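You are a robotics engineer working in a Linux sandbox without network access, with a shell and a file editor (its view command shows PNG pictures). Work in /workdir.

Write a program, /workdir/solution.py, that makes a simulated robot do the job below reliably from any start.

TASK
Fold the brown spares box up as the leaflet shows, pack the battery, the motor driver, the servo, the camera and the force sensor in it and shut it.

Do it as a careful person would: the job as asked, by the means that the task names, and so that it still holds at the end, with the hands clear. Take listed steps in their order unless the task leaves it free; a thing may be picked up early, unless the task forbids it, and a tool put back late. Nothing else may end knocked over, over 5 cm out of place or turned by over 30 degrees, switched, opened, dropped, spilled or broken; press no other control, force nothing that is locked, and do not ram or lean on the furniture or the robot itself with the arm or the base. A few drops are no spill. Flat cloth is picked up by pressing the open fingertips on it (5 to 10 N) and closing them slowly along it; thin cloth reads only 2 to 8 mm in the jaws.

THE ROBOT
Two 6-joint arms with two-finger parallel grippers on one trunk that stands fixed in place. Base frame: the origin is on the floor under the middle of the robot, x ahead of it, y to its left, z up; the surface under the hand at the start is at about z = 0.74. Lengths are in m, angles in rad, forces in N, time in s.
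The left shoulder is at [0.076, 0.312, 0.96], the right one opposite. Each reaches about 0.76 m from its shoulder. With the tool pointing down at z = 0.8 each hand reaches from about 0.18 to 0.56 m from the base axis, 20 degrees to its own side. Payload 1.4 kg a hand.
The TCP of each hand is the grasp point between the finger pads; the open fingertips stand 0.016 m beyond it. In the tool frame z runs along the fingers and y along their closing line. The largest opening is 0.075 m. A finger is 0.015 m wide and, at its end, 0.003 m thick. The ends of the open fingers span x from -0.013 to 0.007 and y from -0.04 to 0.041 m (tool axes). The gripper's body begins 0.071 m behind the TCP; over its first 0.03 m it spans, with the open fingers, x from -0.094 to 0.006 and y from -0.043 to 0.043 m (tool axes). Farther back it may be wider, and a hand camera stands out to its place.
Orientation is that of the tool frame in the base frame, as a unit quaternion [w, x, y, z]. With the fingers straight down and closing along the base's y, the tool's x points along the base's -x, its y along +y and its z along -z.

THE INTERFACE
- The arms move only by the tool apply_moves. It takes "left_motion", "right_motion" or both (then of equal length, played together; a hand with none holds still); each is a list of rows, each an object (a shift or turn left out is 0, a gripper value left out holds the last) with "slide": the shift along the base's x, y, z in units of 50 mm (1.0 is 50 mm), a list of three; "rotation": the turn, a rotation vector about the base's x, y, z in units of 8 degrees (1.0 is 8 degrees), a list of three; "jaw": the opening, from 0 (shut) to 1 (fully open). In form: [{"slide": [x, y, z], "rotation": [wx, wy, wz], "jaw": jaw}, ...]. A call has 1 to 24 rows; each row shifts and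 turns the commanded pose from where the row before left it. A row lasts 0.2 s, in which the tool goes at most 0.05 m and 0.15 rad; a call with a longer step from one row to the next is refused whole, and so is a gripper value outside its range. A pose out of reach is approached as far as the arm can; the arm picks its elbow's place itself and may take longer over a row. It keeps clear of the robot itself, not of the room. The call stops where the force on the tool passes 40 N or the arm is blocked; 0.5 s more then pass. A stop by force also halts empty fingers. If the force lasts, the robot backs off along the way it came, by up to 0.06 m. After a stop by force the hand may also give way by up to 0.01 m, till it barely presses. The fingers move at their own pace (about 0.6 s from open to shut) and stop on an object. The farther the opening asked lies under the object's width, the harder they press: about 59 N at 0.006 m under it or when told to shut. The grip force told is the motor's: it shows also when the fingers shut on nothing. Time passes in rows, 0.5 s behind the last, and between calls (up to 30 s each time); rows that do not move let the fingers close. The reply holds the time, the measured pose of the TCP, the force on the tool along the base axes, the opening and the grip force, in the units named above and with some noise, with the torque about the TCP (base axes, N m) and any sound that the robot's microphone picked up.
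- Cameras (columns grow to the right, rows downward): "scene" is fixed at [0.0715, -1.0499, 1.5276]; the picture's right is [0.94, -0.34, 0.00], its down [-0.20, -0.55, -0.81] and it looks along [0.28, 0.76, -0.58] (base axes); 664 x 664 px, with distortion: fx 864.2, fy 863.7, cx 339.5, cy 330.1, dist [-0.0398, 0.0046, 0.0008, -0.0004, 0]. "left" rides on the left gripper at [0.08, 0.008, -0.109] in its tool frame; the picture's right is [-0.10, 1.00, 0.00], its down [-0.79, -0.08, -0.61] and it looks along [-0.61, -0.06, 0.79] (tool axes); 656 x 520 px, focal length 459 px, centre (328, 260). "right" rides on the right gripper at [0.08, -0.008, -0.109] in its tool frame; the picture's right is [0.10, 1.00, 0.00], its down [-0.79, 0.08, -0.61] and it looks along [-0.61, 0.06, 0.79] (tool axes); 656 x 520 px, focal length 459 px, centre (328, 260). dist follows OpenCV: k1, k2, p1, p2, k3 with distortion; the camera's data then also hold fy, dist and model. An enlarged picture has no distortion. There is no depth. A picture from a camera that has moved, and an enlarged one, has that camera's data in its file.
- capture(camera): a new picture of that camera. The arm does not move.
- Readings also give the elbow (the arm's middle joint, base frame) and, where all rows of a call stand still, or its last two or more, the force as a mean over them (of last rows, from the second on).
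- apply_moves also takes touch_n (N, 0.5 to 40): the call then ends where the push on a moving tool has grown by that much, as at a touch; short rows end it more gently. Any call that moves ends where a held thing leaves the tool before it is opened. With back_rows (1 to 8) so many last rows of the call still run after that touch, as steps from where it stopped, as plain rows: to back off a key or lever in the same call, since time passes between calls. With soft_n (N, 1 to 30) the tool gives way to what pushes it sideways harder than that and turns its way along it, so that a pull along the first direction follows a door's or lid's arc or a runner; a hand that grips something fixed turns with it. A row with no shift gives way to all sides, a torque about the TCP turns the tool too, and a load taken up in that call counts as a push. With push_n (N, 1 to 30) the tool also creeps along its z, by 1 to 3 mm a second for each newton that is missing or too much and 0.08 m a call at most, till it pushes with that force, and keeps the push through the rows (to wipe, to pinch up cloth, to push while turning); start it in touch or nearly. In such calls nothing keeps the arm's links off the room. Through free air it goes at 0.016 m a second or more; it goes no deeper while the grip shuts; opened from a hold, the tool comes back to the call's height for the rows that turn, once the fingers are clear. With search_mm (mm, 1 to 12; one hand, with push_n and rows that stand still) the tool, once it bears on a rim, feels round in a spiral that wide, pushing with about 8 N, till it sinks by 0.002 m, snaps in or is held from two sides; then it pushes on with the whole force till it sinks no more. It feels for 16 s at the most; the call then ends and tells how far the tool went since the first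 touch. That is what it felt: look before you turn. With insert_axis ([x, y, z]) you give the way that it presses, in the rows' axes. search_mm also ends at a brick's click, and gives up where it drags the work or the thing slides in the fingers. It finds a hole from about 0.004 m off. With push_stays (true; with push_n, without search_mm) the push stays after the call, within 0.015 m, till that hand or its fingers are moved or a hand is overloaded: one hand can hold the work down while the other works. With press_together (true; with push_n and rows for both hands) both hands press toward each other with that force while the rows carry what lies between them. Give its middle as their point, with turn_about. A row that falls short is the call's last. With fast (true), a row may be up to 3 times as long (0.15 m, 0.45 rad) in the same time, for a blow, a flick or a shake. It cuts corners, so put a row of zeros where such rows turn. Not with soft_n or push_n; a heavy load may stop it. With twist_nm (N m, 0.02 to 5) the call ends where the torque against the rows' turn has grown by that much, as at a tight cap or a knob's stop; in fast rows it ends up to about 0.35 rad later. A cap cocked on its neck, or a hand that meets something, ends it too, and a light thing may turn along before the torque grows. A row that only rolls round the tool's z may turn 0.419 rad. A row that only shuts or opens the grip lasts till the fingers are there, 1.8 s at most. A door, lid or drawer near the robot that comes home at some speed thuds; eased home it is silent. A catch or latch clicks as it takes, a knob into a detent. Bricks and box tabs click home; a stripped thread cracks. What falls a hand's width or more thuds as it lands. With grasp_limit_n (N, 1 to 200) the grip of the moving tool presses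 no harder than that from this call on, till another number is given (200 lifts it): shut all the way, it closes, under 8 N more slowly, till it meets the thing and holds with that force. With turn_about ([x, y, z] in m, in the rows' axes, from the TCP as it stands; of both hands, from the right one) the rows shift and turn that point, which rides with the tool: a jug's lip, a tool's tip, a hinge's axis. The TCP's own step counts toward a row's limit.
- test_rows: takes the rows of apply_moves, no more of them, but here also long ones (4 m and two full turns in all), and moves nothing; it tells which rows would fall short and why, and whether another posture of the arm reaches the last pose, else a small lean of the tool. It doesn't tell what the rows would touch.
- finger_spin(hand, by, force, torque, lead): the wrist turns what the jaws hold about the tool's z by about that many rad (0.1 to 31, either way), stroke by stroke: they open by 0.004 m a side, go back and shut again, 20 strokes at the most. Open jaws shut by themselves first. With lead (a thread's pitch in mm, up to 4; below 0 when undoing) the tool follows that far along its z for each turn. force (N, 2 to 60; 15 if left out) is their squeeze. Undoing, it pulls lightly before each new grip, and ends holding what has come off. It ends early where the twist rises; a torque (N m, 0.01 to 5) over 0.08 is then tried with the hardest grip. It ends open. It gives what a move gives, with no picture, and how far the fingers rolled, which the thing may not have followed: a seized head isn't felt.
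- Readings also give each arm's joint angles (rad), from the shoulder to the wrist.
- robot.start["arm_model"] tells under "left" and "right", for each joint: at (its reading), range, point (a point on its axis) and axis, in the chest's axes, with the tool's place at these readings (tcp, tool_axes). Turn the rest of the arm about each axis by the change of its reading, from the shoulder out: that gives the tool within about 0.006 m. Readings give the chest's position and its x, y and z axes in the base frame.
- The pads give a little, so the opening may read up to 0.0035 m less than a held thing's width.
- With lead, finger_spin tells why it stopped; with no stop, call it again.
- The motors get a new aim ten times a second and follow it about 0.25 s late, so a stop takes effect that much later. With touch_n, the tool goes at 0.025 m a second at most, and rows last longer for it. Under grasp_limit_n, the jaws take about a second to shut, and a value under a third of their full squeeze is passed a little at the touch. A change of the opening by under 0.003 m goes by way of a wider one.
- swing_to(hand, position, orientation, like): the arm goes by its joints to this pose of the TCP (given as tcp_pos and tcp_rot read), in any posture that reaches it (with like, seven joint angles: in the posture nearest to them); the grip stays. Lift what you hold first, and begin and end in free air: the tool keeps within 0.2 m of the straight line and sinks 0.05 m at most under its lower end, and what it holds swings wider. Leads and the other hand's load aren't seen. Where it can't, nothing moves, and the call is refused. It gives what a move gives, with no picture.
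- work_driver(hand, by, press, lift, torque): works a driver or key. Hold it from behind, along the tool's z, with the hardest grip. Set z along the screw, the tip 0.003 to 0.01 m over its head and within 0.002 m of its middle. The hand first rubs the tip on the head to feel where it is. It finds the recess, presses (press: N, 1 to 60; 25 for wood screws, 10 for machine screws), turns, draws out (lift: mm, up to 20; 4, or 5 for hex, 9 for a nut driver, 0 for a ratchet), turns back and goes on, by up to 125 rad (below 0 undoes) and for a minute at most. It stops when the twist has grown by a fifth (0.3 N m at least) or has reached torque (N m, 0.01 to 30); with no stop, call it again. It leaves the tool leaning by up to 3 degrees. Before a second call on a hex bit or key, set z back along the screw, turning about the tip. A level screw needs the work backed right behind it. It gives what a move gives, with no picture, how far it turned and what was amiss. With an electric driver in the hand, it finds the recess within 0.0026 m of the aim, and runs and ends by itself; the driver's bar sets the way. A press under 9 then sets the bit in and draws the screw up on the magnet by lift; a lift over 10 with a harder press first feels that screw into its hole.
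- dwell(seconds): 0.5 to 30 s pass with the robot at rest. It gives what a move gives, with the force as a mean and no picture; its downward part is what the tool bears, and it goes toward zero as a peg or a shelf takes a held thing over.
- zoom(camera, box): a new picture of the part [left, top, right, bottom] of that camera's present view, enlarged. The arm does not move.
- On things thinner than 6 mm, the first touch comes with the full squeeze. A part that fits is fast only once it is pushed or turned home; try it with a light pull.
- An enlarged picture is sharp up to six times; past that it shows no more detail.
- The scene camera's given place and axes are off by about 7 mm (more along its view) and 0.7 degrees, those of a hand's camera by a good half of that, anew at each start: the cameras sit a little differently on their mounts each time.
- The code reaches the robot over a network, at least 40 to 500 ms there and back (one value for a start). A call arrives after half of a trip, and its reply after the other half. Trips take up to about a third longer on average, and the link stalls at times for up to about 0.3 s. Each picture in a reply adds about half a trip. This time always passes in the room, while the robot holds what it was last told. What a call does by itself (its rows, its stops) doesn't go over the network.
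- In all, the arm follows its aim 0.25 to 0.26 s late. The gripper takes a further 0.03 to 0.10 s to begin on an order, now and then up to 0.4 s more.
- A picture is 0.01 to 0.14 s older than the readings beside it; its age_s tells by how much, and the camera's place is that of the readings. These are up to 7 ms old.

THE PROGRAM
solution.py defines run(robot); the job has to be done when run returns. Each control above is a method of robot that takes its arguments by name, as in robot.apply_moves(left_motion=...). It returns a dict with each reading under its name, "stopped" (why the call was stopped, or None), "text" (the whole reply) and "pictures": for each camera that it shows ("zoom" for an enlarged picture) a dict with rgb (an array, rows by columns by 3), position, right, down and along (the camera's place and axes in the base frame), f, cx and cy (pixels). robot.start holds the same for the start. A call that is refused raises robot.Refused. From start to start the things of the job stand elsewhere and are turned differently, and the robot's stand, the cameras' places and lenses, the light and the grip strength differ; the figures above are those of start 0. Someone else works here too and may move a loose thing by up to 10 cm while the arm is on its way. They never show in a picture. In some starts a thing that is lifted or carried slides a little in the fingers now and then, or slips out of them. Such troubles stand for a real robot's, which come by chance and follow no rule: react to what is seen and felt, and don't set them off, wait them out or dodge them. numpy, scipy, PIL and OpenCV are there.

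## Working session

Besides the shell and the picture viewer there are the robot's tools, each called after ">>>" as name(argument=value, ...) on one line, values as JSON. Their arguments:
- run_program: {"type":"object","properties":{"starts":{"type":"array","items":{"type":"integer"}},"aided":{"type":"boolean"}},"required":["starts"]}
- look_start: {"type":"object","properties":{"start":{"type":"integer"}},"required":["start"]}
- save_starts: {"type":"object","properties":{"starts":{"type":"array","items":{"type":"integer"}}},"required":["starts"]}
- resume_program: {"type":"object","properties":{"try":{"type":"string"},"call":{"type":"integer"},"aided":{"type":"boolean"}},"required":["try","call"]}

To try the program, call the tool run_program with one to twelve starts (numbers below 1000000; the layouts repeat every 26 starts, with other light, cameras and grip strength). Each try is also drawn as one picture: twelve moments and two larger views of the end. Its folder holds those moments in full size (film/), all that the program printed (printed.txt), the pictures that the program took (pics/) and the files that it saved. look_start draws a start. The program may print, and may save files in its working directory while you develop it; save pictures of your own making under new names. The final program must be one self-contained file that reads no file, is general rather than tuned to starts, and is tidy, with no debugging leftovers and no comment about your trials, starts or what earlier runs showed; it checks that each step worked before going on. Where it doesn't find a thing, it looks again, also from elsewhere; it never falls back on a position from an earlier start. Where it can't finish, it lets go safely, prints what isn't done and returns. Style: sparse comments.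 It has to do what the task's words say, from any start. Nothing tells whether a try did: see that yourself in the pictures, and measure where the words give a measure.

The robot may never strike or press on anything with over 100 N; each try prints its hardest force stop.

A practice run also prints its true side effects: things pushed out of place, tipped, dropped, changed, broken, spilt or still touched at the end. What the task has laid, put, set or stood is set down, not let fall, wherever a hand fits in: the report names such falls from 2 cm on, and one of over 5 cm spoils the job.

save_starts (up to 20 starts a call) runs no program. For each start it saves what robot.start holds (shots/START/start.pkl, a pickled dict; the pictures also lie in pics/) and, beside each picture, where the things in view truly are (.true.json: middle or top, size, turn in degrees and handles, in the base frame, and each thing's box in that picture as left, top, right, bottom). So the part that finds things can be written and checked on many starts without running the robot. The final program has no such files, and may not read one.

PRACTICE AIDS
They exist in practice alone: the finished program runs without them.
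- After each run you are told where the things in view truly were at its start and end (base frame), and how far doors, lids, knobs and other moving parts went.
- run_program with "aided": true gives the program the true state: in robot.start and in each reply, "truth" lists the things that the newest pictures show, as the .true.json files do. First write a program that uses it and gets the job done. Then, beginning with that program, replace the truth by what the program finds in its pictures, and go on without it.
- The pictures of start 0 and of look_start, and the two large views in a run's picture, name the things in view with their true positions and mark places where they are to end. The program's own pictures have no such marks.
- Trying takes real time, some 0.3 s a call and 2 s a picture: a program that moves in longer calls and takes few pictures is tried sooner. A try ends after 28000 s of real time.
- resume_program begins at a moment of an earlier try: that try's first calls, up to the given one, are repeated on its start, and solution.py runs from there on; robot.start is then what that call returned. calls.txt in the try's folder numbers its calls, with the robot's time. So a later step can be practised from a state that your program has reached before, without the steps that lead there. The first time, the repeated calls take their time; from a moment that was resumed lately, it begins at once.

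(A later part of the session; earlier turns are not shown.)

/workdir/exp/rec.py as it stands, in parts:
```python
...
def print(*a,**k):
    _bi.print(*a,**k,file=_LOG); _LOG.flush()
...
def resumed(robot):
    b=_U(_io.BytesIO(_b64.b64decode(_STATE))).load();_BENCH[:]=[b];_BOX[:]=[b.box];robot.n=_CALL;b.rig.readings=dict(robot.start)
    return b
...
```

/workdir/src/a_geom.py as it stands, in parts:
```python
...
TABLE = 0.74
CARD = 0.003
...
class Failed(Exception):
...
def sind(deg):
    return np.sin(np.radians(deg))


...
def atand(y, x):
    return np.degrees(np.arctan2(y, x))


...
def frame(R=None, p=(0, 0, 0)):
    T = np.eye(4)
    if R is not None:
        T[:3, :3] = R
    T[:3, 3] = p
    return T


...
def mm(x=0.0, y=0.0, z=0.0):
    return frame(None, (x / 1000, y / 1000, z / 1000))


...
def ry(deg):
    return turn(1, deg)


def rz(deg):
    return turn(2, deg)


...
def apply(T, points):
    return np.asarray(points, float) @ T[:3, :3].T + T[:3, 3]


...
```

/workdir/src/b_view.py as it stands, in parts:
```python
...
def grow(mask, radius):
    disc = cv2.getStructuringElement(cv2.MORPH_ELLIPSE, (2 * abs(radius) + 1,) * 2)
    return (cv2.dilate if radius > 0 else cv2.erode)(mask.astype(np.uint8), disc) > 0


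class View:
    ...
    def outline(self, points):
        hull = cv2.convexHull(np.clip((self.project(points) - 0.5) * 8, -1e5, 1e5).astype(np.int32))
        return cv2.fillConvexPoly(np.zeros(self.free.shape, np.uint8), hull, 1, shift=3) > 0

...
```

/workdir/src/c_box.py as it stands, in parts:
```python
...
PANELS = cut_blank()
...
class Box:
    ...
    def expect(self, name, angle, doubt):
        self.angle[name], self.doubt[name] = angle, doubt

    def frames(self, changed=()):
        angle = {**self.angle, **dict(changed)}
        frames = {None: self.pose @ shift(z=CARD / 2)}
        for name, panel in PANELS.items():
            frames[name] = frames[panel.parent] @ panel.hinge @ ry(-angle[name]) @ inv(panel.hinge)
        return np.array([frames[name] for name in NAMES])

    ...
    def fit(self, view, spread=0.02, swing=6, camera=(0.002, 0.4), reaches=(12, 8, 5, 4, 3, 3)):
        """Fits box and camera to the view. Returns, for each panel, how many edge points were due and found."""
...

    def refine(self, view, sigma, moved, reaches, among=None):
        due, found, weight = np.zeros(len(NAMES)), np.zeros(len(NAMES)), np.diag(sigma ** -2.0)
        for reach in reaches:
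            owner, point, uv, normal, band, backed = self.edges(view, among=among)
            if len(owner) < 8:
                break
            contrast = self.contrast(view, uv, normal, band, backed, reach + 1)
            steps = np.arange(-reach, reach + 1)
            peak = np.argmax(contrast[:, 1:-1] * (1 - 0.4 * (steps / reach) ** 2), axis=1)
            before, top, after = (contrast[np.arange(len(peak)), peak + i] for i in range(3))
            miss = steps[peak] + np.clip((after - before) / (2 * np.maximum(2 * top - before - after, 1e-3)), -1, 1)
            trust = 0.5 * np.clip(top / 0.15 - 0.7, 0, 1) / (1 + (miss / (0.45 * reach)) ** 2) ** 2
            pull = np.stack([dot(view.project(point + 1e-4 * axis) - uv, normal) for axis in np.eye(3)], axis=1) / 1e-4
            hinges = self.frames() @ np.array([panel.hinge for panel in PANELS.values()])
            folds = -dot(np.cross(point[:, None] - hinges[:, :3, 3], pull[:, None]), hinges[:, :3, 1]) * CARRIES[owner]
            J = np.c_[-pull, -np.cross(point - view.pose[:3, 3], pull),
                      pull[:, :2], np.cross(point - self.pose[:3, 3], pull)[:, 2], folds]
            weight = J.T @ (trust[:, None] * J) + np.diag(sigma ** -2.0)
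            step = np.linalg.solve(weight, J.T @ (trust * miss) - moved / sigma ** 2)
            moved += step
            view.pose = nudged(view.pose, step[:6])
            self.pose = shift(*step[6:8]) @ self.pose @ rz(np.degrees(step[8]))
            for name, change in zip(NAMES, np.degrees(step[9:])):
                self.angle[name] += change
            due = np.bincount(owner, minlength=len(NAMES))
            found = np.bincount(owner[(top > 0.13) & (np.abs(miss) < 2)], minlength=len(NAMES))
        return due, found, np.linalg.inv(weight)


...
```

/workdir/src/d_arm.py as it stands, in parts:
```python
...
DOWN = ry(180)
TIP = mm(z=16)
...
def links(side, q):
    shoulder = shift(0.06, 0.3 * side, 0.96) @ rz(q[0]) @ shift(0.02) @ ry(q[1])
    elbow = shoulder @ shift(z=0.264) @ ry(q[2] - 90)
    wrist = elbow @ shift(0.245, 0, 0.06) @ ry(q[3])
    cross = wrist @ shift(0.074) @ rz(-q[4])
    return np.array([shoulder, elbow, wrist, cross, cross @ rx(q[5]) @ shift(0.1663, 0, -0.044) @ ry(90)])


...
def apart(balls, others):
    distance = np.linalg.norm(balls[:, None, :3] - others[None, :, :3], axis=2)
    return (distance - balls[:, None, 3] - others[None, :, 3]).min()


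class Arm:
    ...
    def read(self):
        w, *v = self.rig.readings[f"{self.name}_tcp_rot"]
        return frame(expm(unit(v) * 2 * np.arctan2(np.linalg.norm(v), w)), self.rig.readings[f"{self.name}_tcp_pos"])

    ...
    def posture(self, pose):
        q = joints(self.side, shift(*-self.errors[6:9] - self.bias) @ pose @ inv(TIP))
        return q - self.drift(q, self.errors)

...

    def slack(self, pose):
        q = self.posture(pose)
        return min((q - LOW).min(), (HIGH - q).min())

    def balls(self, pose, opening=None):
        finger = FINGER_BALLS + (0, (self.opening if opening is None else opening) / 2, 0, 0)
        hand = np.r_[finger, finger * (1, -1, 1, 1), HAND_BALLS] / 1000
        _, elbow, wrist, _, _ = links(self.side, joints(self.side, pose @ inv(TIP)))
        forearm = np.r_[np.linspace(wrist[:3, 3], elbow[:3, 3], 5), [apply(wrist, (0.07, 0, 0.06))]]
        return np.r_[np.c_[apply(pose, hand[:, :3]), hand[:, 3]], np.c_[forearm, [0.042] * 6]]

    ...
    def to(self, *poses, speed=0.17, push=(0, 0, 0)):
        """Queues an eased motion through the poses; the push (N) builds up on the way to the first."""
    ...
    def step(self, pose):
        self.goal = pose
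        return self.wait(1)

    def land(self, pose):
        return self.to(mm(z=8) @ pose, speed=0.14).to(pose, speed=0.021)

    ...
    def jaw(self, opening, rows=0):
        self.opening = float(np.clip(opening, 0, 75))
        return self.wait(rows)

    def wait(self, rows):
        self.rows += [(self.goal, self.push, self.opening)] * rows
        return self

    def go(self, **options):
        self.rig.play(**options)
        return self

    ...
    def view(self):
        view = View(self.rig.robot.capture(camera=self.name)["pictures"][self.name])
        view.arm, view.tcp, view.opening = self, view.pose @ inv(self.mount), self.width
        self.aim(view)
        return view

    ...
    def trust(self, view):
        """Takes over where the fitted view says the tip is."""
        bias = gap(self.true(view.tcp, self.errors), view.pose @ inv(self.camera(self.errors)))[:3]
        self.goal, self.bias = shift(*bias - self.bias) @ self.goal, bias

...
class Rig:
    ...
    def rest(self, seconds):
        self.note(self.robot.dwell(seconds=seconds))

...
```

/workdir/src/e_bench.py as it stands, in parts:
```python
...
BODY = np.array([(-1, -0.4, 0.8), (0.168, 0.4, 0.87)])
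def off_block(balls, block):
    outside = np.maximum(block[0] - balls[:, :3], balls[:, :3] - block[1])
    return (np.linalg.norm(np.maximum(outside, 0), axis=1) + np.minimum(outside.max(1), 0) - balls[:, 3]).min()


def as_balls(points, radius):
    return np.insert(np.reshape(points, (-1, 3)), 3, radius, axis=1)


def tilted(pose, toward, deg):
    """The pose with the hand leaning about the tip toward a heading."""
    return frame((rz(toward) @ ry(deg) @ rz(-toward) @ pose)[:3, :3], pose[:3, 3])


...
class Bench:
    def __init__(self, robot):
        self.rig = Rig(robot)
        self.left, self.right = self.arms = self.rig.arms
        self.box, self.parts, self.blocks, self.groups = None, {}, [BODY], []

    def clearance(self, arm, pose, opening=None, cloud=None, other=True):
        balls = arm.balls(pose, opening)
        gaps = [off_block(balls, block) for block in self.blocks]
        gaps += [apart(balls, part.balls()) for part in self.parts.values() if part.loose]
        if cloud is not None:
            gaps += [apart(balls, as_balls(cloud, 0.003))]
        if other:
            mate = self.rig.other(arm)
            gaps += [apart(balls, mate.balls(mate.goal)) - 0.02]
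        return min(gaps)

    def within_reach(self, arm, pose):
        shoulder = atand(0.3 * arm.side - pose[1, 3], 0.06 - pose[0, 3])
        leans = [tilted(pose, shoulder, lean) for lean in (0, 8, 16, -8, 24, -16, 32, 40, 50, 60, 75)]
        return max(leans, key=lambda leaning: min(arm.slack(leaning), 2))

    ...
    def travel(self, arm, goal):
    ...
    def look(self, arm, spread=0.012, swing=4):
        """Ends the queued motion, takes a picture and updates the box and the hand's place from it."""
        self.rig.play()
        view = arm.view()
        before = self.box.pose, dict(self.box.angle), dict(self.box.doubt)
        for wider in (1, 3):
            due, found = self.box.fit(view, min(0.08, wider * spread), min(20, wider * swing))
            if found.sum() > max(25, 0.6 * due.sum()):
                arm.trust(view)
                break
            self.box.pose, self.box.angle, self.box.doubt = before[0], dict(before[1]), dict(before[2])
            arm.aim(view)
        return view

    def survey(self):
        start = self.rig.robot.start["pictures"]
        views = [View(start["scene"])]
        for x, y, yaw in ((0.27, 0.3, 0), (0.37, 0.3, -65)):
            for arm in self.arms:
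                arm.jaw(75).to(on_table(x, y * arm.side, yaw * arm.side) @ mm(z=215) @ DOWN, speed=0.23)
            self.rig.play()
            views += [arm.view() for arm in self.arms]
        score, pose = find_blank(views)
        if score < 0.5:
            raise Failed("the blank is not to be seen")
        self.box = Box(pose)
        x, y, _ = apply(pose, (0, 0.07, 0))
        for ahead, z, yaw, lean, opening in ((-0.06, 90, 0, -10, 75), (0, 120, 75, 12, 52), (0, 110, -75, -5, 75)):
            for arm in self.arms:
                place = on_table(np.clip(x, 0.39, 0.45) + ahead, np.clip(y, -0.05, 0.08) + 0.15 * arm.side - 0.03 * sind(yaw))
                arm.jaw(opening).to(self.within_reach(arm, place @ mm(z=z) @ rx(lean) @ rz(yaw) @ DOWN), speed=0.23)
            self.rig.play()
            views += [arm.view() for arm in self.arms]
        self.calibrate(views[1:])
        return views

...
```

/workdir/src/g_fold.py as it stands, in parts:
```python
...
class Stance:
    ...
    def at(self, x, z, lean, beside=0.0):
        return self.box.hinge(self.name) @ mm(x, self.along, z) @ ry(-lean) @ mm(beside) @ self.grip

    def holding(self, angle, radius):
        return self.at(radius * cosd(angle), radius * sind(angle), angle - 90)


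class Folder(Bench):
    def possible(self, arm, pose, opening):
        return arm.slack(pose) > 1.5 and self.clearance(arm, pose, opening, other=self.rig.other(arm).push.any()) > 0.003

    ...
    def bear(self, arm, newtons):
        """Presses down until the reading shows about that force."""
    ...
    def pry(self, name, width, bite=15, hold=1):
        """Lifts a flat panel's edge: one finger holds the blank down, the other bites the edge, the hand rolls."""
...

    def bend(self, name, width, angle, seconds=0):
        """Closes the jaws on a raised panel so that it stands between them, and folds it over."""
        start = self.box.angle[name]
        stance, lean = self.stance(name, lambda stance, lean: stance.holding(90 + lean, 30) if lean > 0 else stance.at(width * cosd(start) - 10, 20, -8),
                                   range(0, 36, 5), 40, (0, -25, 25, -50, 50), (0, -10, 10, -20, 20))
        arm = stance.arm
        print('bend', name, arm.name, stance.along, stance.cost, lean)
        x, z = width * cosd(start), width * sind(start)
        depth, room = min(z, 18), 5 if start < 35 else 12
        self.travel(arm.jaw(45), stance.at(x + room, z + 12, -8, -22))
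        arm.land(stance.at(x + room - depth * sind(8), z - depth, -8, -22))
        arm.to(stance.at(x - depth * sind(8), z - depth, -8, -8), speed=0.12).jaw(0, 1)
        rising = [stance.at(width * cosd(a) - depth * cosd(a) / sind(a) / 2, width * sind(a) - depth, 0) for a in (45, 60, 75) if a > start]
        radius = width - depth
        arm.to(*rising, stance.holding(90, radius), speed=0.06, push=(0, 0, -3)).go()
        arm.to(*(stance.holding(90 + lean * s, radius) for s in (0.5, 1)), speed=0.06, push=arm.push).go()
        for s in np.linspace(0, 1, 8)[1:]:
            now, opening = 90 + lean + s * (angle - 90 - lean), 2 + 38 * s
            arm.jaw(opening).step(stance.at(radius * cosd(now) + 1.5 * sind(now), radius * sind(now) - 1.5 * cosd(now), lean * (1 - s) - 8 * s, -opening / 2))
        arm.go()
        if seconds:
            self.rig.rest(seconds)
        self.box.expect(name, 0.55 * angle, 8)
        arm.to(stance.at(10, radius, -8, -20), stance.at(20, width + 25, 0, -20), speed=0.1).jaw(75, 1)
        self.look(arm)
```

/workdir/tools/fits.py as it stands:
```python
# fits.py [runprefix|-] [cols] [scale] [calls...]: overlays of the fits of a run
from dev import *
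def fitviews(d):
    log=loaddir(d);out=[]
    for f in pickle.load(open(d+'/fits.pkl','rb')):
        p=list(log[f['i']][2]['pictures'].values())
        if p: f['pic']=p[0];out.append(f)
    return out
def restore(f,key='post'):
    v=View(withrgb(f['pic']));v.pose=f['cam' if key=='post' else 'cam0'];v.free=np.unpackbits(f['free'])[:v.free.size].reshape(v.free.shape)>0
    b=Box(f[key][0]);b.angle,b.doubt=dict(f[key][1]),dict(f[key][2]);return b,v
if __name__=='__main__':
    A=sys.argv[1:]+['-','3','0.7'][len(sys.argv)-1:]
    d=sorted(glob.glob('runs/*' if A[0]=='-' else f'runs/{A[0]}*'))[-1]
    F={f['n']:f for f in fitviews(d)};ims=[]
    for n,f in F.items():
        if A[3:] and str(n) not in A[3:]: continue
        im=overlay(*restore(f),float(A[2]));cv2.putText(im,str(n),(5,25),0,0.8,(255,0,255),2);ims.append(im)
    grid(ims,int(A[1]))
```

>>> resume_program(try="028_start7", call=44, aided=true)

```text
start 7: the program ran to its end; ended at 113 s after 12 calls; force stops 0; side effects: none; picture: runs/029_start7/film.png
truly, at the start (base frame, m): brown spares box middle [0.429, -0.003, 0.741], turned 4.0 degrees; battery middle [0.605, 0.455, 0.749], turned 95.0 degrees; brown spares box inside top [0.428, -0.001, 0.743], turned 4.0 degrees; motor driver middle [0.534, 0.351, 0.749], turned -92.0 degrees; servo middle [0.293, -0.195, 0.75], turned -96.0 degrees; camera middle [0.519, -0.249, 0.75], turned -110.0 degrees; force sensor middle [0.336, 0.433, 0.749], turned -4.0 degrees; brown spares box left lid wing middle [0.309, 0.209, 0.741], turned to 0.0 degrees (shut 90.0, open 0.0); brown spares box lid middle [0.415, 0.213, 0.741], turned to 0.0 degrees (shut 90.0, open 0.0); brown spares box left back ear middle [0.306, 0.099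, 0.741], turned to 0.0 degrees (shut 90.0, open 0.0); brown spares box lid flap middle [0.408, 0.313, 0.741], turned to 0.0 degrees (shut 90.0, open 0.0); brown spares box back wall middle [0.421, 0.107, 0.741], turned to -0.0 degrees (shut 90.0, open 0.0); brown spares box right lid wing middle [0.52, 0.223, 0.741], turned to 0.0 degrees (shut 90.0, open 0.0); brown spares box left side middle [0.313, -0.011, 0.741], turned to 0.0 degrees (shut 90.0, open 0.0); brown spares box right back ear middle [0.537, 0.114, 0.741], turned to 0.0 degrees (shut 90.0, open 0.0); top tool chest drawer middle [0.611, -0.7, 0.872], slid to 0.0 (shut 0.0, open 0.375)
truly, at the end (base frame, m): brown spares box middle [0.34, -0.001, 0.741], turned 0.0 degrees; battery middle [0.605, 0.455, 0.749], turned 95.0 degrees; brown spares box inside top [0.34, 0.001, 0.743], turned 0.0 degrees; motor driver middle [0.534, 0.351, 0.749], turned -92.0 degrees; servo middle [0.252, -0.208, 0.75], turned -53.0 degrees; camera middle [0.519, -0.249, 0.75], turned -110.0 degrees; force sensor middle [0.336, 0.433, 0.749], turned -4.0 degrees; brown spares box left side middle [0.224, -0.002, 0.742], turned to 0.2 degrees (shut 90.0, open 0.0); brown spares box left front ear middle [0.225, -0.114, 0.742], turned to 0.1 degrees (shut 90.0, open 0.0); brown spares box front wall middle [0.341, -0.112, 0.742], turned to 0.0 degrees (shut 90.0, open 0.0); brown spares box back wall middle [0.339, 0.11, 0.741], turned to -0.0 degrees (shut 90.0, open 0.0); brown spares box wall top middle [0.341, -0.139, 0.742], turned to 0.1 degrees (shut 90.0, open 0.0); brown spares box inner wall middle [0.341, -0.166, 0.742], turned to 0.0 degrees (shut 90.0, open 0.0); brown spares box right side middle [0.44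, 0.0, 0.764], turned to 69.1 degrees (shut 90.0, open 0.0); brown spares box left lid wing middle [0.233, 0.218, 0.742], turned to 0.1 degrees (shut 90.0, open 0.0); brown spares box right back ear middle [0.44, 0.11, 0.764], turned to -0.6 degrees (shut 90.0, open 0.0)
truly, parts that move: brown spares box left lid wing turns from 90 (shut) to 0 (open) degrees: 0 at the start, 0 to 0.1 on the way, 0.1 at the end; brown spares box lid turns from 90 (shut) to 0 (open) degrees: 0 at the start, -0.6 to 0 on the way, 0 at the end; brown spares box left back ear turns from 90 (shut) to 0 (open) degrees: 0 at the start, 0 to 0.2 on the way, 0.2 at the end; brown spares box lid flap turns from 90 (shut) to 0 (open) degrees: 0 at the start, 0 to 0 on the way, 0 at the end; brown spares box back wall turns from 90 (shut) to 0 (open) degrees: -0 at the start, -0 to 0.5 on the way, -0 at the end; brown spares box right lid wing turns from 90 (shut) to 0 (open) degrees: 0 at the start, 0 to 0.1 on the way, 0.1 at the end; brown spares box left side turns from 90 (shut) to 0 (open) degrees: 0 at the start, 0 to 0.2 on the way, 0.2 at the end; brown spares box right back ear turns from 90 (shut) to 0 (open) degrees: 0 at the start, -0.6 to 0.2 on the way, -0.6 at the end
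```

```bash
cd /workdir && ./lg; ./py tools/fits.py 2>&1 | tail -1
```

```text
#44 t85 | box 378,-6,3 rs=69
  #45 fit 123/154 box 380,-1,5.3 cam 0,-0,-1,8,3,0 rs=65~1(69)
bend right side right 0 2.5 35
#46 t89 l -46,377,200 d 1,-1,-0 F 5,0,0 w74.7 | box 378,-6,3
#48 t96 r 91,0,31 d 8,3,6 F -3,-6,10 w2.1 | box 377,-6,3 rs=90
#49 t98 r 74,0,26 d -1,4,2 F 2,0,3 w2.1 | box 379,0,4 rs=125
#50 t100 r 44,0,16 d 0,-4,-3 F -5,-1,0 w39.7 | box 340,-1,0 rs=74
#51 t102 r 91,0,74 d -1,-0,-2 F 0,-1,-1 w74.6 | box 340,-1,0 rs=69
  #52 fit 0/79 box 383,2,6.9 cam -0,0,-0,0,-0,-0 rs=91~8(69)
  #52 fit 84/139 box 356,-10,2.3 cam -0,0,-0,0,-0,0 rs=100~1(69)
pry left side left 0 0.0 34
#53 t107 r -71,-357,200 d 2,1,-2 F 3,-1,2 w74.6 | box 340,-1,0
#54 t111 l -107,0,29 d -2,-1,0 F 0,-1,1 w74.7 | box 340,-1,0
  #55 fit 89/89 box 346,5,2.4 cam 0,-0,-2,8,-2,-0 rs=100~1(69)
   !! 56 ["left hand out of reach, approached as far as the arm can: row 7 (row 7: the arm would meet the robot's body; short by 0.005 m and 0.017 rad)"]
#56 t113 l -108,-0,3 d 0,0,0 F 0,-0,2 w74.7 | box 340,-1,0
Traceback (most recent call last):
  File "solution.py", line 1012, in run
    try: _run(R)
         ~~~~^^^
  File "solution.py", line 938, in run
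    b.pry('left side',48,25)
    ~~~~~^^^^^^^^^^^^^^^^^^^
  File "solution.py", line 895, in pry
    self.bear(arm, 22)
    ~~~~~~~~~^^^^^^^^^
  File "solution.py", line 879, in bear
    arm.press(0.6 * newtons).go()
    ~~~~~~~~~~~~~~~~~~~~~~~~~~~^^
  File "solution.py", line 607, in go
    self.rig.play(**options)
    ~~~~~~~~~~~~~^^^^^^^^^^^
  File "solution.py", line 977, in _p
    try: _play(s,**k)
         ~~~~~^^^^^^^
  File "solution.py", line 666, in play
    raise Stopped(reply["stopped"] or f"the {short[0].name} arm fell short")
<run_path>.Stopped: the left arm fell short
```

```bash
cd /workdir && ./py <<'E'
p='src/c_box.py';s=open(p).read()
s=s.replace('''    def refine(self''','''    def silhouette(self, view):
        shape = np.zeros(view.free.shape, bool)
        for panel, T in zip(PANELS.values(), self.frames()):
            shape |= view.outline(apply(T, [(x / 1000, y / 1000, z) for x, y in panel.outline for z in (-CARD / 2, CARD / 2)]))
        return shape

    def track(self, view, spread, swing):
        """Fits to the view, searching more widely if need be. Returns whether the fit is to be believed."""
        before, tries = (self.pose, view.pose, dict(self.angle), dict(self.doubt)), []
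        for reach, turning, floor in ((spread, swing, 0), (0.06, 12, 0), (0.06, 12, 10)):
            self.pose, view.pose, self.angle = before[0], before[1], dict(before[2])
            self.doubt = {name: max(doubt, floor * (doubt > 0.5)) for name, doubt in before[3].items()}
            due, found = self.fit(view, reach, turning)
            shape, bare = self.silhouette(view), (np.abs(view.tint) < 0.12) & (view.level > 100)
            wrong = grow(view.free & np.where(shape, bare, view.brown), -3).sum() / 4000
            score = found.sum() / (due.sum() + 5) - min(wrong, 0.2)
            view.score = score, wrong
            tries.append((score - 0.03 * len(tries), self.pose, view.pose, self.angle, self.doubt))
            if score > 0.72:
                break
        score, *state = max(tries, key=lambda entry: entry[0])
        self.pose, view.pose, self.angle, self.doubt = state if score > 0.5 else before
        return score > 0.5

    def refine(self''')
open(p,'w').write(s)
p='src/e_bench.py';s=open(p).read()
a=s.index("        before = self.box.pose, dict");b=s.index("    def survey")
s=s[:a]+'''        if self.box.track(view, spread, swing):
            arm.trust(view)
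        print('   score', np.array(view.score))
        return view

'''+s[b:]
s=s.replace('''        gaps = [off_block(balls, block) for block in self.blocks]''','''        believed = arm.balls(arm.believed(pose), opening)
        gaps = [off_block(believed, BODY), *(off_block(balls, block) for block in self.blocks)]''')
s=s.replace("apart(balls, mate.balls(mate.goal)) - 0.02]","apart(believed, mate.balls(mate.believed(mate.goal))) - 0.02]").replace("{}, [BODY], []","{}, [], []")
open(p,'w').write(s)
p='src/d_arm.py';s=open(p).read()
s=s.replace('''    def slack(self''','''    def believed(self, pose):
        return links(self.side, self.posture(pose))[-1] @ TIP

    def slack(self''')
open(p,'w').write(s)
p='src/g_fold.py';s=open(p).read()
a=s.index("        for s in np.linspace(0, 1, 8)[1:]:")
s=s[:a]+'''        self.box.expect(name, 55, 10)
        arm.to(stance.holding(90, radius), stance.holding(75, radius), push=arm.push).jaw(75, 1).to(stance.at(10, width + 35, 0))
        self.look(arm)

    def crease(self, name, width, angle, seconds):
        """Pins the blank with one finger and draws the other over the standing panel until it lies nearly flat."""
        heel = 4 - width
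        stance, lean = self.stance(name, lambda stance, lean: stance.at(heel, 1.5 + 55 * (lean == 0), lean, 37 - 0.5 * lean),
                                   range(0, 29, 4), 70, (0, -25, 25, -50, 50), (0, -10, 10, -20, 20))
        arm = stance.arm
        print('crease', name, arm.name, stance.along, stance.cost, lean)
        self.travel(arm.jaw(75), stance.at(heel, width + 12, 6, 37.5))
        arm.land(stance.at(heel, 1.5, 6, 37.5))
        self.bear(arm, 22)
        last = -heel * sind(180 - angle) / sind(180 - angle + lean)
        for opening, roll in zip(np.linspace(70, last, 9), np.minimum(np.arange(12, 60, 5), lean)):
            arm.jaw(opening).step(stance.at(heel, 1.5, roll, opening / 2))
        arm.go()
        self.rig.rest(seconds)
        self.box.expect(name, 0.52 * angle, 10)
        for opening in np.linspace(last, 75, 5)[1:]:
            arm.jaw(opening).step(stance.at(heel, 1.5, lean, opening / 2))
        arm.go()
        arm.to(stance.at(0, width + 35, 0))
        self.look(arm)


'''
s=s.replace("def bend(self, name, width, angle, seconds=0)","def bend(self, name, width)")
open(p,'w').write(s)
E
cat > exp/f2.py <<'E'
def run(robot):
    b=resumed(robot);b.blocks=[];b.look(b.left)
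    b.crease('right side',48,160,2)
    b.pry('left side',48,25)
    b.bend('left side',48)
    b.crease('left side',48,150,15)
E
./mk f2 028 44
```

```text
(no output)
```

>>> resume_program(try="028_start7", call=44, aided=true)

```text
start 7: the program ran to its end; ended at 154 s after 27 calls; force stops 0; side effects: none; picture: runs/030_start7/film.png
truly, at the start (base frame, m): brown spares box middle [0.429, -0.003, 0.741], turned 4.0 degrees; battery middle [0.605, 0.455, 0.749], turned 95.0 degrees; brown spares box inside top [0.428, -0.001, 0.743], turned 4.0 degrees; motor driver middle [0.534, 0.351, 0.749], turned -92.0 degrees; servo middle [0.293, -0.195, 0.75], turned -96.0 degrees; camera middle [0.519, -0.249, 0.75], turned -110.0 degrees; force sensor middle [0.336, 0.433, 0.749], turned -4.0 degrees; brown spares box left lid wing middle [0.309, 0.209, 0.741], turned to 0.0 degrees (shut 90.0, open 0.0); brown spares box lid middle [0.415, 0.213, 0.741], turned to 0.0 degrees (shut 90.0, open 0.0); brown spares box left back ear middle [0.306, 0.099, 0.741], turned to 0.0 degrees (shut 90.0, open 0.0); brown spares box lid flap middle [0.408, 0.313, 0.741], turned to 0.0 degrees (shut 90.0, open 0.0); brown spares box back wall middle [0.421, 0.107, 0.741], turned to -0.0 degrees (shut 90.0, open 0.0); brown spares box right lid wing middle [0.52, 0.223, 0.741], turned to 0.0 degrees (shut 90.0, open 0.0); brown spares box left side middle [0.313, -0.011, 0.741], turned to 0.0 degrees (shut 90.0, open 0.0); brown spares box right back ear middle [0.537, 0.114, 0.741], turned to 0.0 degrees (shut 90.0, open 0.0); top tool chest drawer middle [0.611, -0.7, 0.872], slid to 0.0 (shut 0.0, open 0.375)
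truly, at the end (base frame, m): brown spares box middle [0.369, -0.001, 0.742], turned 2.0 degrees; battery middle [0.605, 0.455, 0.749], turned 95.0 degrees; brown spares box inside top [0.368, 0.001, 0.743], turned 2.0 degrees; motor driver middle [0.534, 0.351, 0.749], turned -92.0 degrees; servo middle [0.27, -0.201, 0.75], turned -75.0 degrees; camera middle [0.519, -0.249, 0.75], turned -110.0 degrees; force sensor middle [0.336, 0.433, 0.749], turned -4.0 degrees; brown spares box left side middle [0.273, -0.005, 0.765], turned to 79.7 degrees (shut 90.0, open 0.0); brown spares box left front ear middle [0.277, -0.117, 0.765], turned to -0.9 degrees (shut 90.0, open 0.0); brown spares box back wall middle [0.364, 0.11, 0.742], turned to -0.0 degrees (shut 90.0, open 0.0); brown spares box front wall middle [0.373, -0.111, 0.742], turned to 0.2 degrees (shut 90.0, open 0.0); brown spares box wall top middle [0.374, -0.139, 0.742], turned to 0.1 degrees (shut 90.0, open 0.0); brown spares box right side middle [0.466, 0.003, 0.765], turned to 76.5 degrees (shut 90.0, open 0.0); brown spares box inner wall middle [0.375, -0.166, 0.742], turned to 0.0 degrees (shut 90.0, open 0.0); brown spares box right back ear middle [0.462, 0.113, 0.765], turned to -1.0 degrees (shut 90.0, open 0.0); brown spares box right front ear middle [0.471, -0.109, 0.765], turned to -0.9 degrees (shut 90.0, open 0.0)
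truly, parts that move: brown spares box left lid wing turns from 90 (shut) to 0 (open) degrees: 0 at the start, 0 to 0.1 on the way, 0.1 at the end; brown spares box lid turns from 90 (shut) to 0 (open) degrees: 0 at the start, 0 to 0 on the way, 0 at the end; brown spares box left back ear turns from 90 (shut) to 0 (open) degrees: 0 at the start, -0.9 to 0.2 on the way, -0.9 at the end; brown spares box lid flap turns from 90 (shut) to 0 (open) degrees: 0 at the start, 0 to 0 on the way, 0 at the end; brown spares box back wall turns from 90 (shut) to 0 (open) degrees: -0 at the start, -0 to 0.1 on the way, -0 at the end; brown spares box right lid wing turns from 90 (shut) to 0 (open) degrees: 0 at the start, 0 to 0 on the way, 0 at the end; brown spares box left side turns from 90 (shut) to 0 (open) degrees: 0 at the start, 0 to 134.7 on the way, 79.7 at the end; brown spares box right back ear turns from 90 (shut) to 0 (open) degrees: 0 at the start, -3.2 to 0 on the way, -1 at the end
```

```bash
cd /workdir; ./lg; ./py tools/fits.py 2>&1 | tail -1
```

```text
#44 t85 | box 378,-6,3 rs=69
  #45 fit 133/154 box 383,-1,4.5 cam -0,-0,-0,8,-4,0 rs=66~1(69)
  #45 fit 133/154 box 384,-1,4.5 cam -0,-0,-0,8,-4,0 rs=66~1(69)
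  #45 fit 133/154 box 384,-1,4.5 cam -0,-0,-0,8,-4,0 rs=66~1(69)
   score [0.64 0.44]
crease right side left 25 1.5 28
#46 t90 l 85,25,7 d -4,1,-4 F 3,-1,17 w74.7 | box 378,-6,3
#47 t90 l 85,25,7 d -5,2,-6 F 2,-2,23 w74.6 | box 378,-6,3
#48 t93 l 56,25,8 d 6,2,-2 F 3,-2,15 w21.5 | box 376,-5,2 rs=136 rbe=-3 rfe=-3
#50 t97 l 81,25,21 d 4,4,-3 F 1,-0,20 w74.1 | box 375,-5,2 rs=77 rbe=-1 rfe=-1
#51 t99 l 92,25,84 d -4,6,-8 F -3,4,1 w74.7 LIM-2 | box 367,-4,2
  #52 fit 102/107 box 374,2,3.9 cam -0,-0,-1,5,-5,0 rs=74~1(77)
   score [0.91 0.  ]
pry left side left 0 0.0 34
#53 t102 l -107,0,29 d -0,1,-1 F 2,-4,-2 w74.7 | box 367,-4,2
  #54 fit 80/82 box 372,2,3.8 cam -0,-0,-3,8,-1,-0 rs=74~1(77)
   score [0.92 0.  ]
#55 t104 l -107,0,1 d -0,1,-3 F -2,-2,15 w74.6 | box 367,-4,2
#56 t105 l -107,0,1 d -0,2,-4 F -5,-1,19 w74.6 | box 367,-4,2
#57 t111 l -107,0,1 d -1,2,-4 F -4,-4,20 w69.9 | box 364,-4,2
#58 t113 l -99,0,21 d -3,2,-6 F -4,1,16 w55.3 | box 366,-3,2 ls=48
#59 t116 l -107,0,36 d -2,-0,-0 F 2,-3,-1 w75.0 | box 369,-2,2 ls=20
#59 t116 | box 369,-2,2
  #60 fit 82/83 box 374,4,4.3 cam 0,-0,-2,9,-1,-0 rs=74~1(77) ls=19~1(20)
   score [0.93 0.  ]
bend left side left 0 2.5 35
#61 t122 l -92,0,34 d 2,1,2 F -2,2,8 w1.8 | box 372,0,4 ls=88
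#62 t123 l -73,-0,28 d 2,-0,2 F 4,-2,8 w1.9 | box 373,-1,3 ls=124
#63 t128 l -102,0,84 d 0,-1,2 F -2,3,1 w74.9 | box 369,-1,2 ls=63
  #64 fit 115/125 box 374,7,4.5 cam -0,-0,-1,11,-5,-0 ls=60~1(63)
   score [0.88 0.  ]
crease left side left 0 0.0 28
#65 t131 l -85,-0,7 d -0,1,-2 F -2,1,14 w74.7 | box 369,-1,2
#66 t132 l -85,-0,7 d 0,2,-4 F -3,-2,23 w74.5 | box 369,-1,2
#67 t135 l -59,-0,9 d -7,2,-2 F -2,1,19 w26.9 | box 367,-1,2 ls=135
#69 t152 l -81,-0,21 d -7,2,-2 F 3,-5,23 w73.7 | box 367,-1,2 ls=80
#70 t154 l -91,0,84 d -1,0,-1 F 1,-4,0 w74.8 | box 369,-1,2
  #71 fit 110/122 box 373,6,4.2 cam 0,-0,-2,9,0,-0 ls=77~1(80)
   score [0.87 0.  ]
```

```bash
cd /workdir && sed -i '$ d' src/g_fold.py && cat >> src/g_fold.py <<'E'
    def hold_for(self, worker, ways, spots):
        """Pins the blank with the other hand at one of the spots and returns the way that then suits the worker."""
        holder, swept, holds = self.rig.other(worker), [], []
        for cost, opening, way in ways:
            if all(self.possible(worker, pose, opening, other=False) for pose in way):
                swept.append((cost, np.concatenate([worker.balls(worker.believed(pose), opening) for pose in way]), way))
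        for (cost, x, y), yaw, lean in itertools.product(spots, range(0, 360, 30), (0, -15, 15, -30, 30)):
            pose = self.box.pose @ mm(x, y, 3) @ rz(yaw) @ ry(lean) @ DOWN
            if all(self.possible(holder, mm(z=z) @ pose, 75, other=False) for z in (0, 40)):
                if apart(holder.balls(pose, 75), as_balls(self.standing(), 0)) > 0.008:
                    holds.append((cost + 0.2 * abs(lean), holder.balls(holder.believed(pose), 75), pose))
        if holder.push.any():
            holds.append((-15, holder.balls(holder.believed(holder.goal), 75), None))
        if not swept or not holds:
            raise Failed("the hands cannot both reach the blank")
        (_, one, way), (_, two, pose) = min(itertools.product(swept, holds), key=lambda pair: (
            pair[0][0] + pair[1][0] + 2000 * max(0, 0.035 - apart(pair[0][1], pair[1][1]))))
        print('hold', len(swept), len(holds), apart(one, two), pose is None)
        if pose is not None:
            self.let_go(holder)
            self.travel(holder.jaw(75), mm(z=40) @ pose).land(pose)
            self.bear(holder, 22)
        return way

    def let_go(self, arm):
        if arm.push.any():
            arm.to(mm(z=40) @ arm.goal).go()

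    def standing(self):
        cloud = self.box.cloud()
        return np.r_[cloud[cloud[:, 2] > TABLE + 0.008], [(0, 0, 0)]]

    def nearer(self, y):
        """The hand on the side of that end of the blank."""
        return self.left if y * self.box.pose[1, 1] > 0 else self.right

    def fold_ears(self, end, sides):
        e = 1 if end == "back" else -1
        arm = self.nearer(e)
        stroke = [(122, 122, 62), (122, 122, 32), (80, 122, 32), (58, 100, 34), (60, 70, 34), (73, 55, 33), (60, 85, 70)]
        places = [(x * s, y * e, z) for s in sides for x, y, z in stroke]
        shoulder = atand(0.3 * arm.side - self.box.pose[1, 3], -0.3)
        ways = [(0.3 * lean, 0, [tilted(self.box.pose @ mm(*place) @ rz(yaw) @ DOWN, shoulder, lean) for place in places])
                for yaw in range(0, 360, 30) for lean in (0, 10, 20)]
        self.let_go(arm)
        way = self.hold_for(arm, ways, [(0.05 * y, x, -e * y) for x in (-35, 0, 35) for y in (40, 115, 160)])
        for i, s in enumerate(sides):
            hover, low, *sweep, clear = way[i * len(stroke):(i + 1) * len(stroke)]
            self.travel(arm.jaw(0), hover).to(low).to(*sweep, speed=0.08).wait(8).go()
            arm.to(clear)
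            self.box.expect(f"{'right' if s > 0 else 'left'} {end} ear", 60, 10)
        arm.to(self.within_reach(arm, frame(arm.goal[:3, :3], apply(self.box.pose, (0, 0.1 * e, 0.11))))).jaw(75, 2)
        self.look(arm)


E
./py <<'E'
p='src/g_fold.py';s=open(p).read()
s=s.replace('''    def possible(self, arm, pose, opening):
        return arm.slack(pose) > 1.5 and self.clearance(arm, pose, opening, other=self.rig.other(arm).push.any()) > 0.003''','''    def possible(self, arm, pose, opening, other=True):
        other = other and self.rig.other(arm).push.any()
        return arm.slack(pose) > 1.5 and self.clearance(arm, pose, opening, other=other) > 0.003''')
open(p,'w').write(s)
E
cat > exp/f2.py <<'E'
def run(robot):
    b=resumed(robot);b.look(b.left)
    b.fold_ears('back',(1,-1))
    b.fold_ears('front',(1,-1))
    b.pry('wall top',53,25,30)
E
./mk f2 030 70
```

```text
(no output)
```

>>> resume_program(try="030_start7", call=70, aided=true)

```text
start 7: the program ran to its end; ended at 232 s after 27 calls; force stops 0; side effects: spares is still touched; spares lid is still touched; picture: runs/031_start7/film.png
truly, at the start (base frame, m): brown spares box middle [0.429, -0.003, 0.741], turned 4.0 degrees; battery middle [0.605, 0.455, 0.749], turned 95.0 degrees; brown spares box inside top [0.428, -0.001, 0.743], turned 4.0 degrees; motor driver middle [0.534, 0.351, 0.749], turned -92.0 degrees; servo middle [0.293, -0.195, 0.75], turned -96.0 degrees; camera middle [0.519, -0.249, 0.75], turned -110.0 degrees; force sensor middle [0.336, 0.433, 0.749], turned -4.0 degrees; brown spares box left lid wing middle [0.309, 0.209, 0.741], turned to 0.0 degrees (shut 90.0, open 0.0); brown spares box lid middle [0.415, 0.213, 0.741],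 turned to 0.0 degrees (shut 90.0, open 0.0); brown spares box left back ear middle [0.306, 0.099, 0.741], turned to 0.0 degrees (shut 90.0, open 0.0); brown spares box lid flap middle [0.408, 0.313, 0.741], turned to 0.0 degrees (shut 90.0, open 0.0); brown spares box back wall middle [0.421, 0.107, 0.741], turned to -0.0 degrees (shut 90.0, open 0.0); brown spares box right lid wing middle [0.52, 0.223, 0.741], turned to 0.0 degrees (shut 90.0, open 0.0); brown spares box left side middle [0.313, -0.011, 0.741], turned to 0.0 degrees (shut 90.0, open 0.0); brown spares box right back ear middle [0.537, 0.114, 0.741], turned to 0.0 degrees (shut 90.0, open 0.0); top tool chest drawer middle [0.611, -0.7, 0.872], slid to 0.0 (shut 0.0, open 0.375)
truly, at the end (base frame, m): brown spares box middle [0.369, -0.001, 0.741], turned 2.0 degrees; battery middle [0.605, 0.455, 0.749], turned 95.0 degrees; brown spares box inside top [0.369, 0.001, 0.743], turned 2.0 degrees; motor driver middle [0.534, 0.351, 0.749], turned -92.0 degrees; servo middle [0.27, -0.201, 0.75], turned -75.0 degrees; camera middle [0.519, -0.249, 0.75], turned -110.0 degrees; force sensor middle [0.336, 0.433, 0.749], turned -4.0 degrees; brown spares box back wall middle [0.364, 0.11, 0.741], turned to 0.0 degrees (shut 90.0, open 0.0); brown spares box inner wall middle [0.375, -0.166, 0.743], turned to 2.6 degrees (shut 90.0, open 0.0); brown spares box wall top middle [0.374, -0.139, 0.742], turned to 0.4 degrees (shut 90.0, open 0.0); brown spares box left back ear middle [0.267, 0.105, 0.765], turned to 4.8 degrees (shut 90.0, open 0.0); brown spares box front wall middle [0.373, -0.112, 0.742], turned to -0.0 degrees (shut 90.0, open 0.0); brown spares box left front ear middle [0.3, -0.094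, 0.773], turned to 76.4 degrees (shut 90.0, open 0.0); brown spares box right front ear middle [0.441, -0.087, 0.771], turned to 79.0 degrees (shut 90.0, open 0.0); brown spares box lid middle [0.36, 0.215, 0.741], turned to 0.0 degrees (shut 90.0, open 0.0); brown spares box right back ear middle [0.436, 0.087, 0.771], turned to 85.4 degrees (shut 90.0, open 0.0)
truly, parts that move: brown spares box left lid wing turns from 90 (shut) to 0 (open) degrees: 0 at the start, 0 to 0.1 on the way, 0.1 at the end; brown spares box lid turns from 90 (shut) to 0 (open) degrees: 0 at the start, 0 to 0 on the way, 0 at the end; brown spares box left back ear turns from 90 (shut) to 0 (open) degrees: 0 at the start, -0.9 to 15.7 on the way, 4.8 at the end; brown spares box lid flap turns from 90 (shut) to 0 (open) degrees: 0 at the start, 0 to 0 on the way, 0 at the end; brown spares box back wall turns from 90 (shut) to 0 (open) degrees: -0 at the start, -1.9 to 0.1 on the way, 0 at the end; brown spares box right lid wing turns from 90 (shut) to 0 (open) degrees: 0 at the start, 0 to 0.1 on the way, 0.1 at the end; brown spares box left side turns from 90 (shut) to 0 (open) degrees: 0 at the start, 0 to 134.7 on the way, 71.1 at the end; brown spares box right back ear turns from 90 (shut) to 0 (open) degrees: 0 at the start, -3.2 to 156.5 on the way, 85.4 at the end
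```

```bash
cd /workdir; ./lg; ./py tools/fits.py 2>&1 | tail -1
```

```text
#70 t154 | box 369,-1,2 ls=80 rs=76 rbe=-1
  #71 fit 111/123 box 373,6,4.2 cam 0,-0,-2,9,0,-0 ls=77~1(80)
   score [0.86 0.  ]
hold 13 282 0.03756933685067485 False
#72 t160 l -47,368,200 d 1,1,2 F 2,-0,-1 w74.5 | box 369,-1,2
#73 t164 r -35,-115,3 d 1,-1,-3 F 1,-0,15 w74.9 | box 369,-1,2
#74 t165 r -35,-115,3 d 1,-1,-3 F 0,-1,21 w74.9 | box 369,-1,2
#76 t173 l 73,55,33 d -1,7,3 F -3,4,3 w0.0 | box 369,-1,2 rs=82 rbe=156
#78 t181 l -73,55,33 d -18,39,6 F 2,5,9 w0.0 | box 369,-1,2 ls=103 lbe=16 bw=-2
#79 t185 l 0,100,110 d 0,1,0 F 1,-2,1 w75.0 | box 369,-1,2 ls=80 lbe=5 bw=-0 rbe=85
  #80 fit 79/95 box 373,4,4.3 cam 0,-0,-0,1,1,-0 rs=73~1(82) rbe=79~1(85) ls=77~1(80) lbe=56~10(5)
   score [0.79 0.  ]
#81 t187 r -35,-113,43 d -1,-3,-2 F -0,0,-3 w74.7 | box 369,-1,2
hold 13 212 0.03691148530400585 False
#82 t192 l -35,115,3 d -1,1,-1 F 1,1,16 w74.9 | box 369,-1,2
#83 t193 l -35,115,3 d -1,1,-2 F 3,-1,21 w74.9 | box 369,-1,2
#85 t200 r 73,-55,33 d -3,-8,0 F -4,-4,2 w0.0 | box 369,-1,2 rfe=145
#87 t208 r -73,-55,33 d 1,-2,-0 F -1,-2,1 w0.0 | box 369,-1,2 ls=73 lfe=140
#88 t212 r -0,-100,110 d -1,-1,0 F -3,-1,-0 w74.6 | box 369,-1,2 ls=71 lfe=76 rfe=79
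  #89 fit 96/107 box 374,3,3.9 cam -0,0,0,-3,-1,0 rs=73~1(82) rfe=76~1(79) rbe=79~1(85) ls=77~1(71) lfe=74~1(76) lbe=56~10(5)
  #89 fit 96/107 box 374,3,3.9 cam -0,0,0,-3,-1,0 rs=73~1(82) rfe=76~1(79) rbe=79~1(85) ls=77~1(71) lfe=74~1(76) lbe=56~10(5)
  #89 fit 100/113 box 373,4,3.9 cam -0,0,0,-1,-1,0 rs=73~1(82) rfe=76~1(79) rbe=79~10(85) ls=69~1(71) lfe=76~1(76) lbe=56~10(5)
   score [0.65 0.33]
pry wall top right 0 0.0 34
#90 t215 r -0,-155,30 d -1,0,1 F -0,-0,1 w74.6 | box 369,-1,2
  #91 fit 47/56 box 371,4,3.8 cam -0,-0,-0,-3,-0,0 rs=73~1(82) rbe=79~1(85) ls=77~1(71) lbe=56~10(5)
  #91 fit 47/56 box 371,4,3.8 cam -0,-0,-0,-3,-0,0 rs=73~1(82) rbe=79~1(85) ls=77~1(71) lbe=56~10(5)
  #91 fit 53/59 box 372,4,3.8 cam -0,-0,0,-3,-1,0 rs=73~10(82) rfe=76~10(79) rbe=79~10(85) ls=71~2(71) lfe=77~1(76) lbe=56~10(5)
   score [0.72 0.11]
#92 t218 r 0,-155,2 d -1,-1,-1 F 3,2,20 w74.6 | box 369,-1,2
#93 t221 r 0,-155,2 d -2,-2,-2 F 3,-1,20 w56.2 | box 369,-1,2
#95 t229 r 0,-150,19 d -1,-2,-3 F 1,-0,15 w45.3 | box 369,-1,2 iw=3 rfe=103
#96 t232 r 0,-155,37 d -2,-2,-3 F 4,2,-2 w75.0 | box 369,-1,2 rfe=79
#96 t232 | box 369,-1,2
  #97 fit 50/53 box 372,5,3.8 cam -0,-0,-2,-0,-4,0 wt=2~1(0) rs=73~1(82) rbe=79~1(85) ls=77~1(71) lbe=56~10(5)
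   score [0.77 0.1 ]
```

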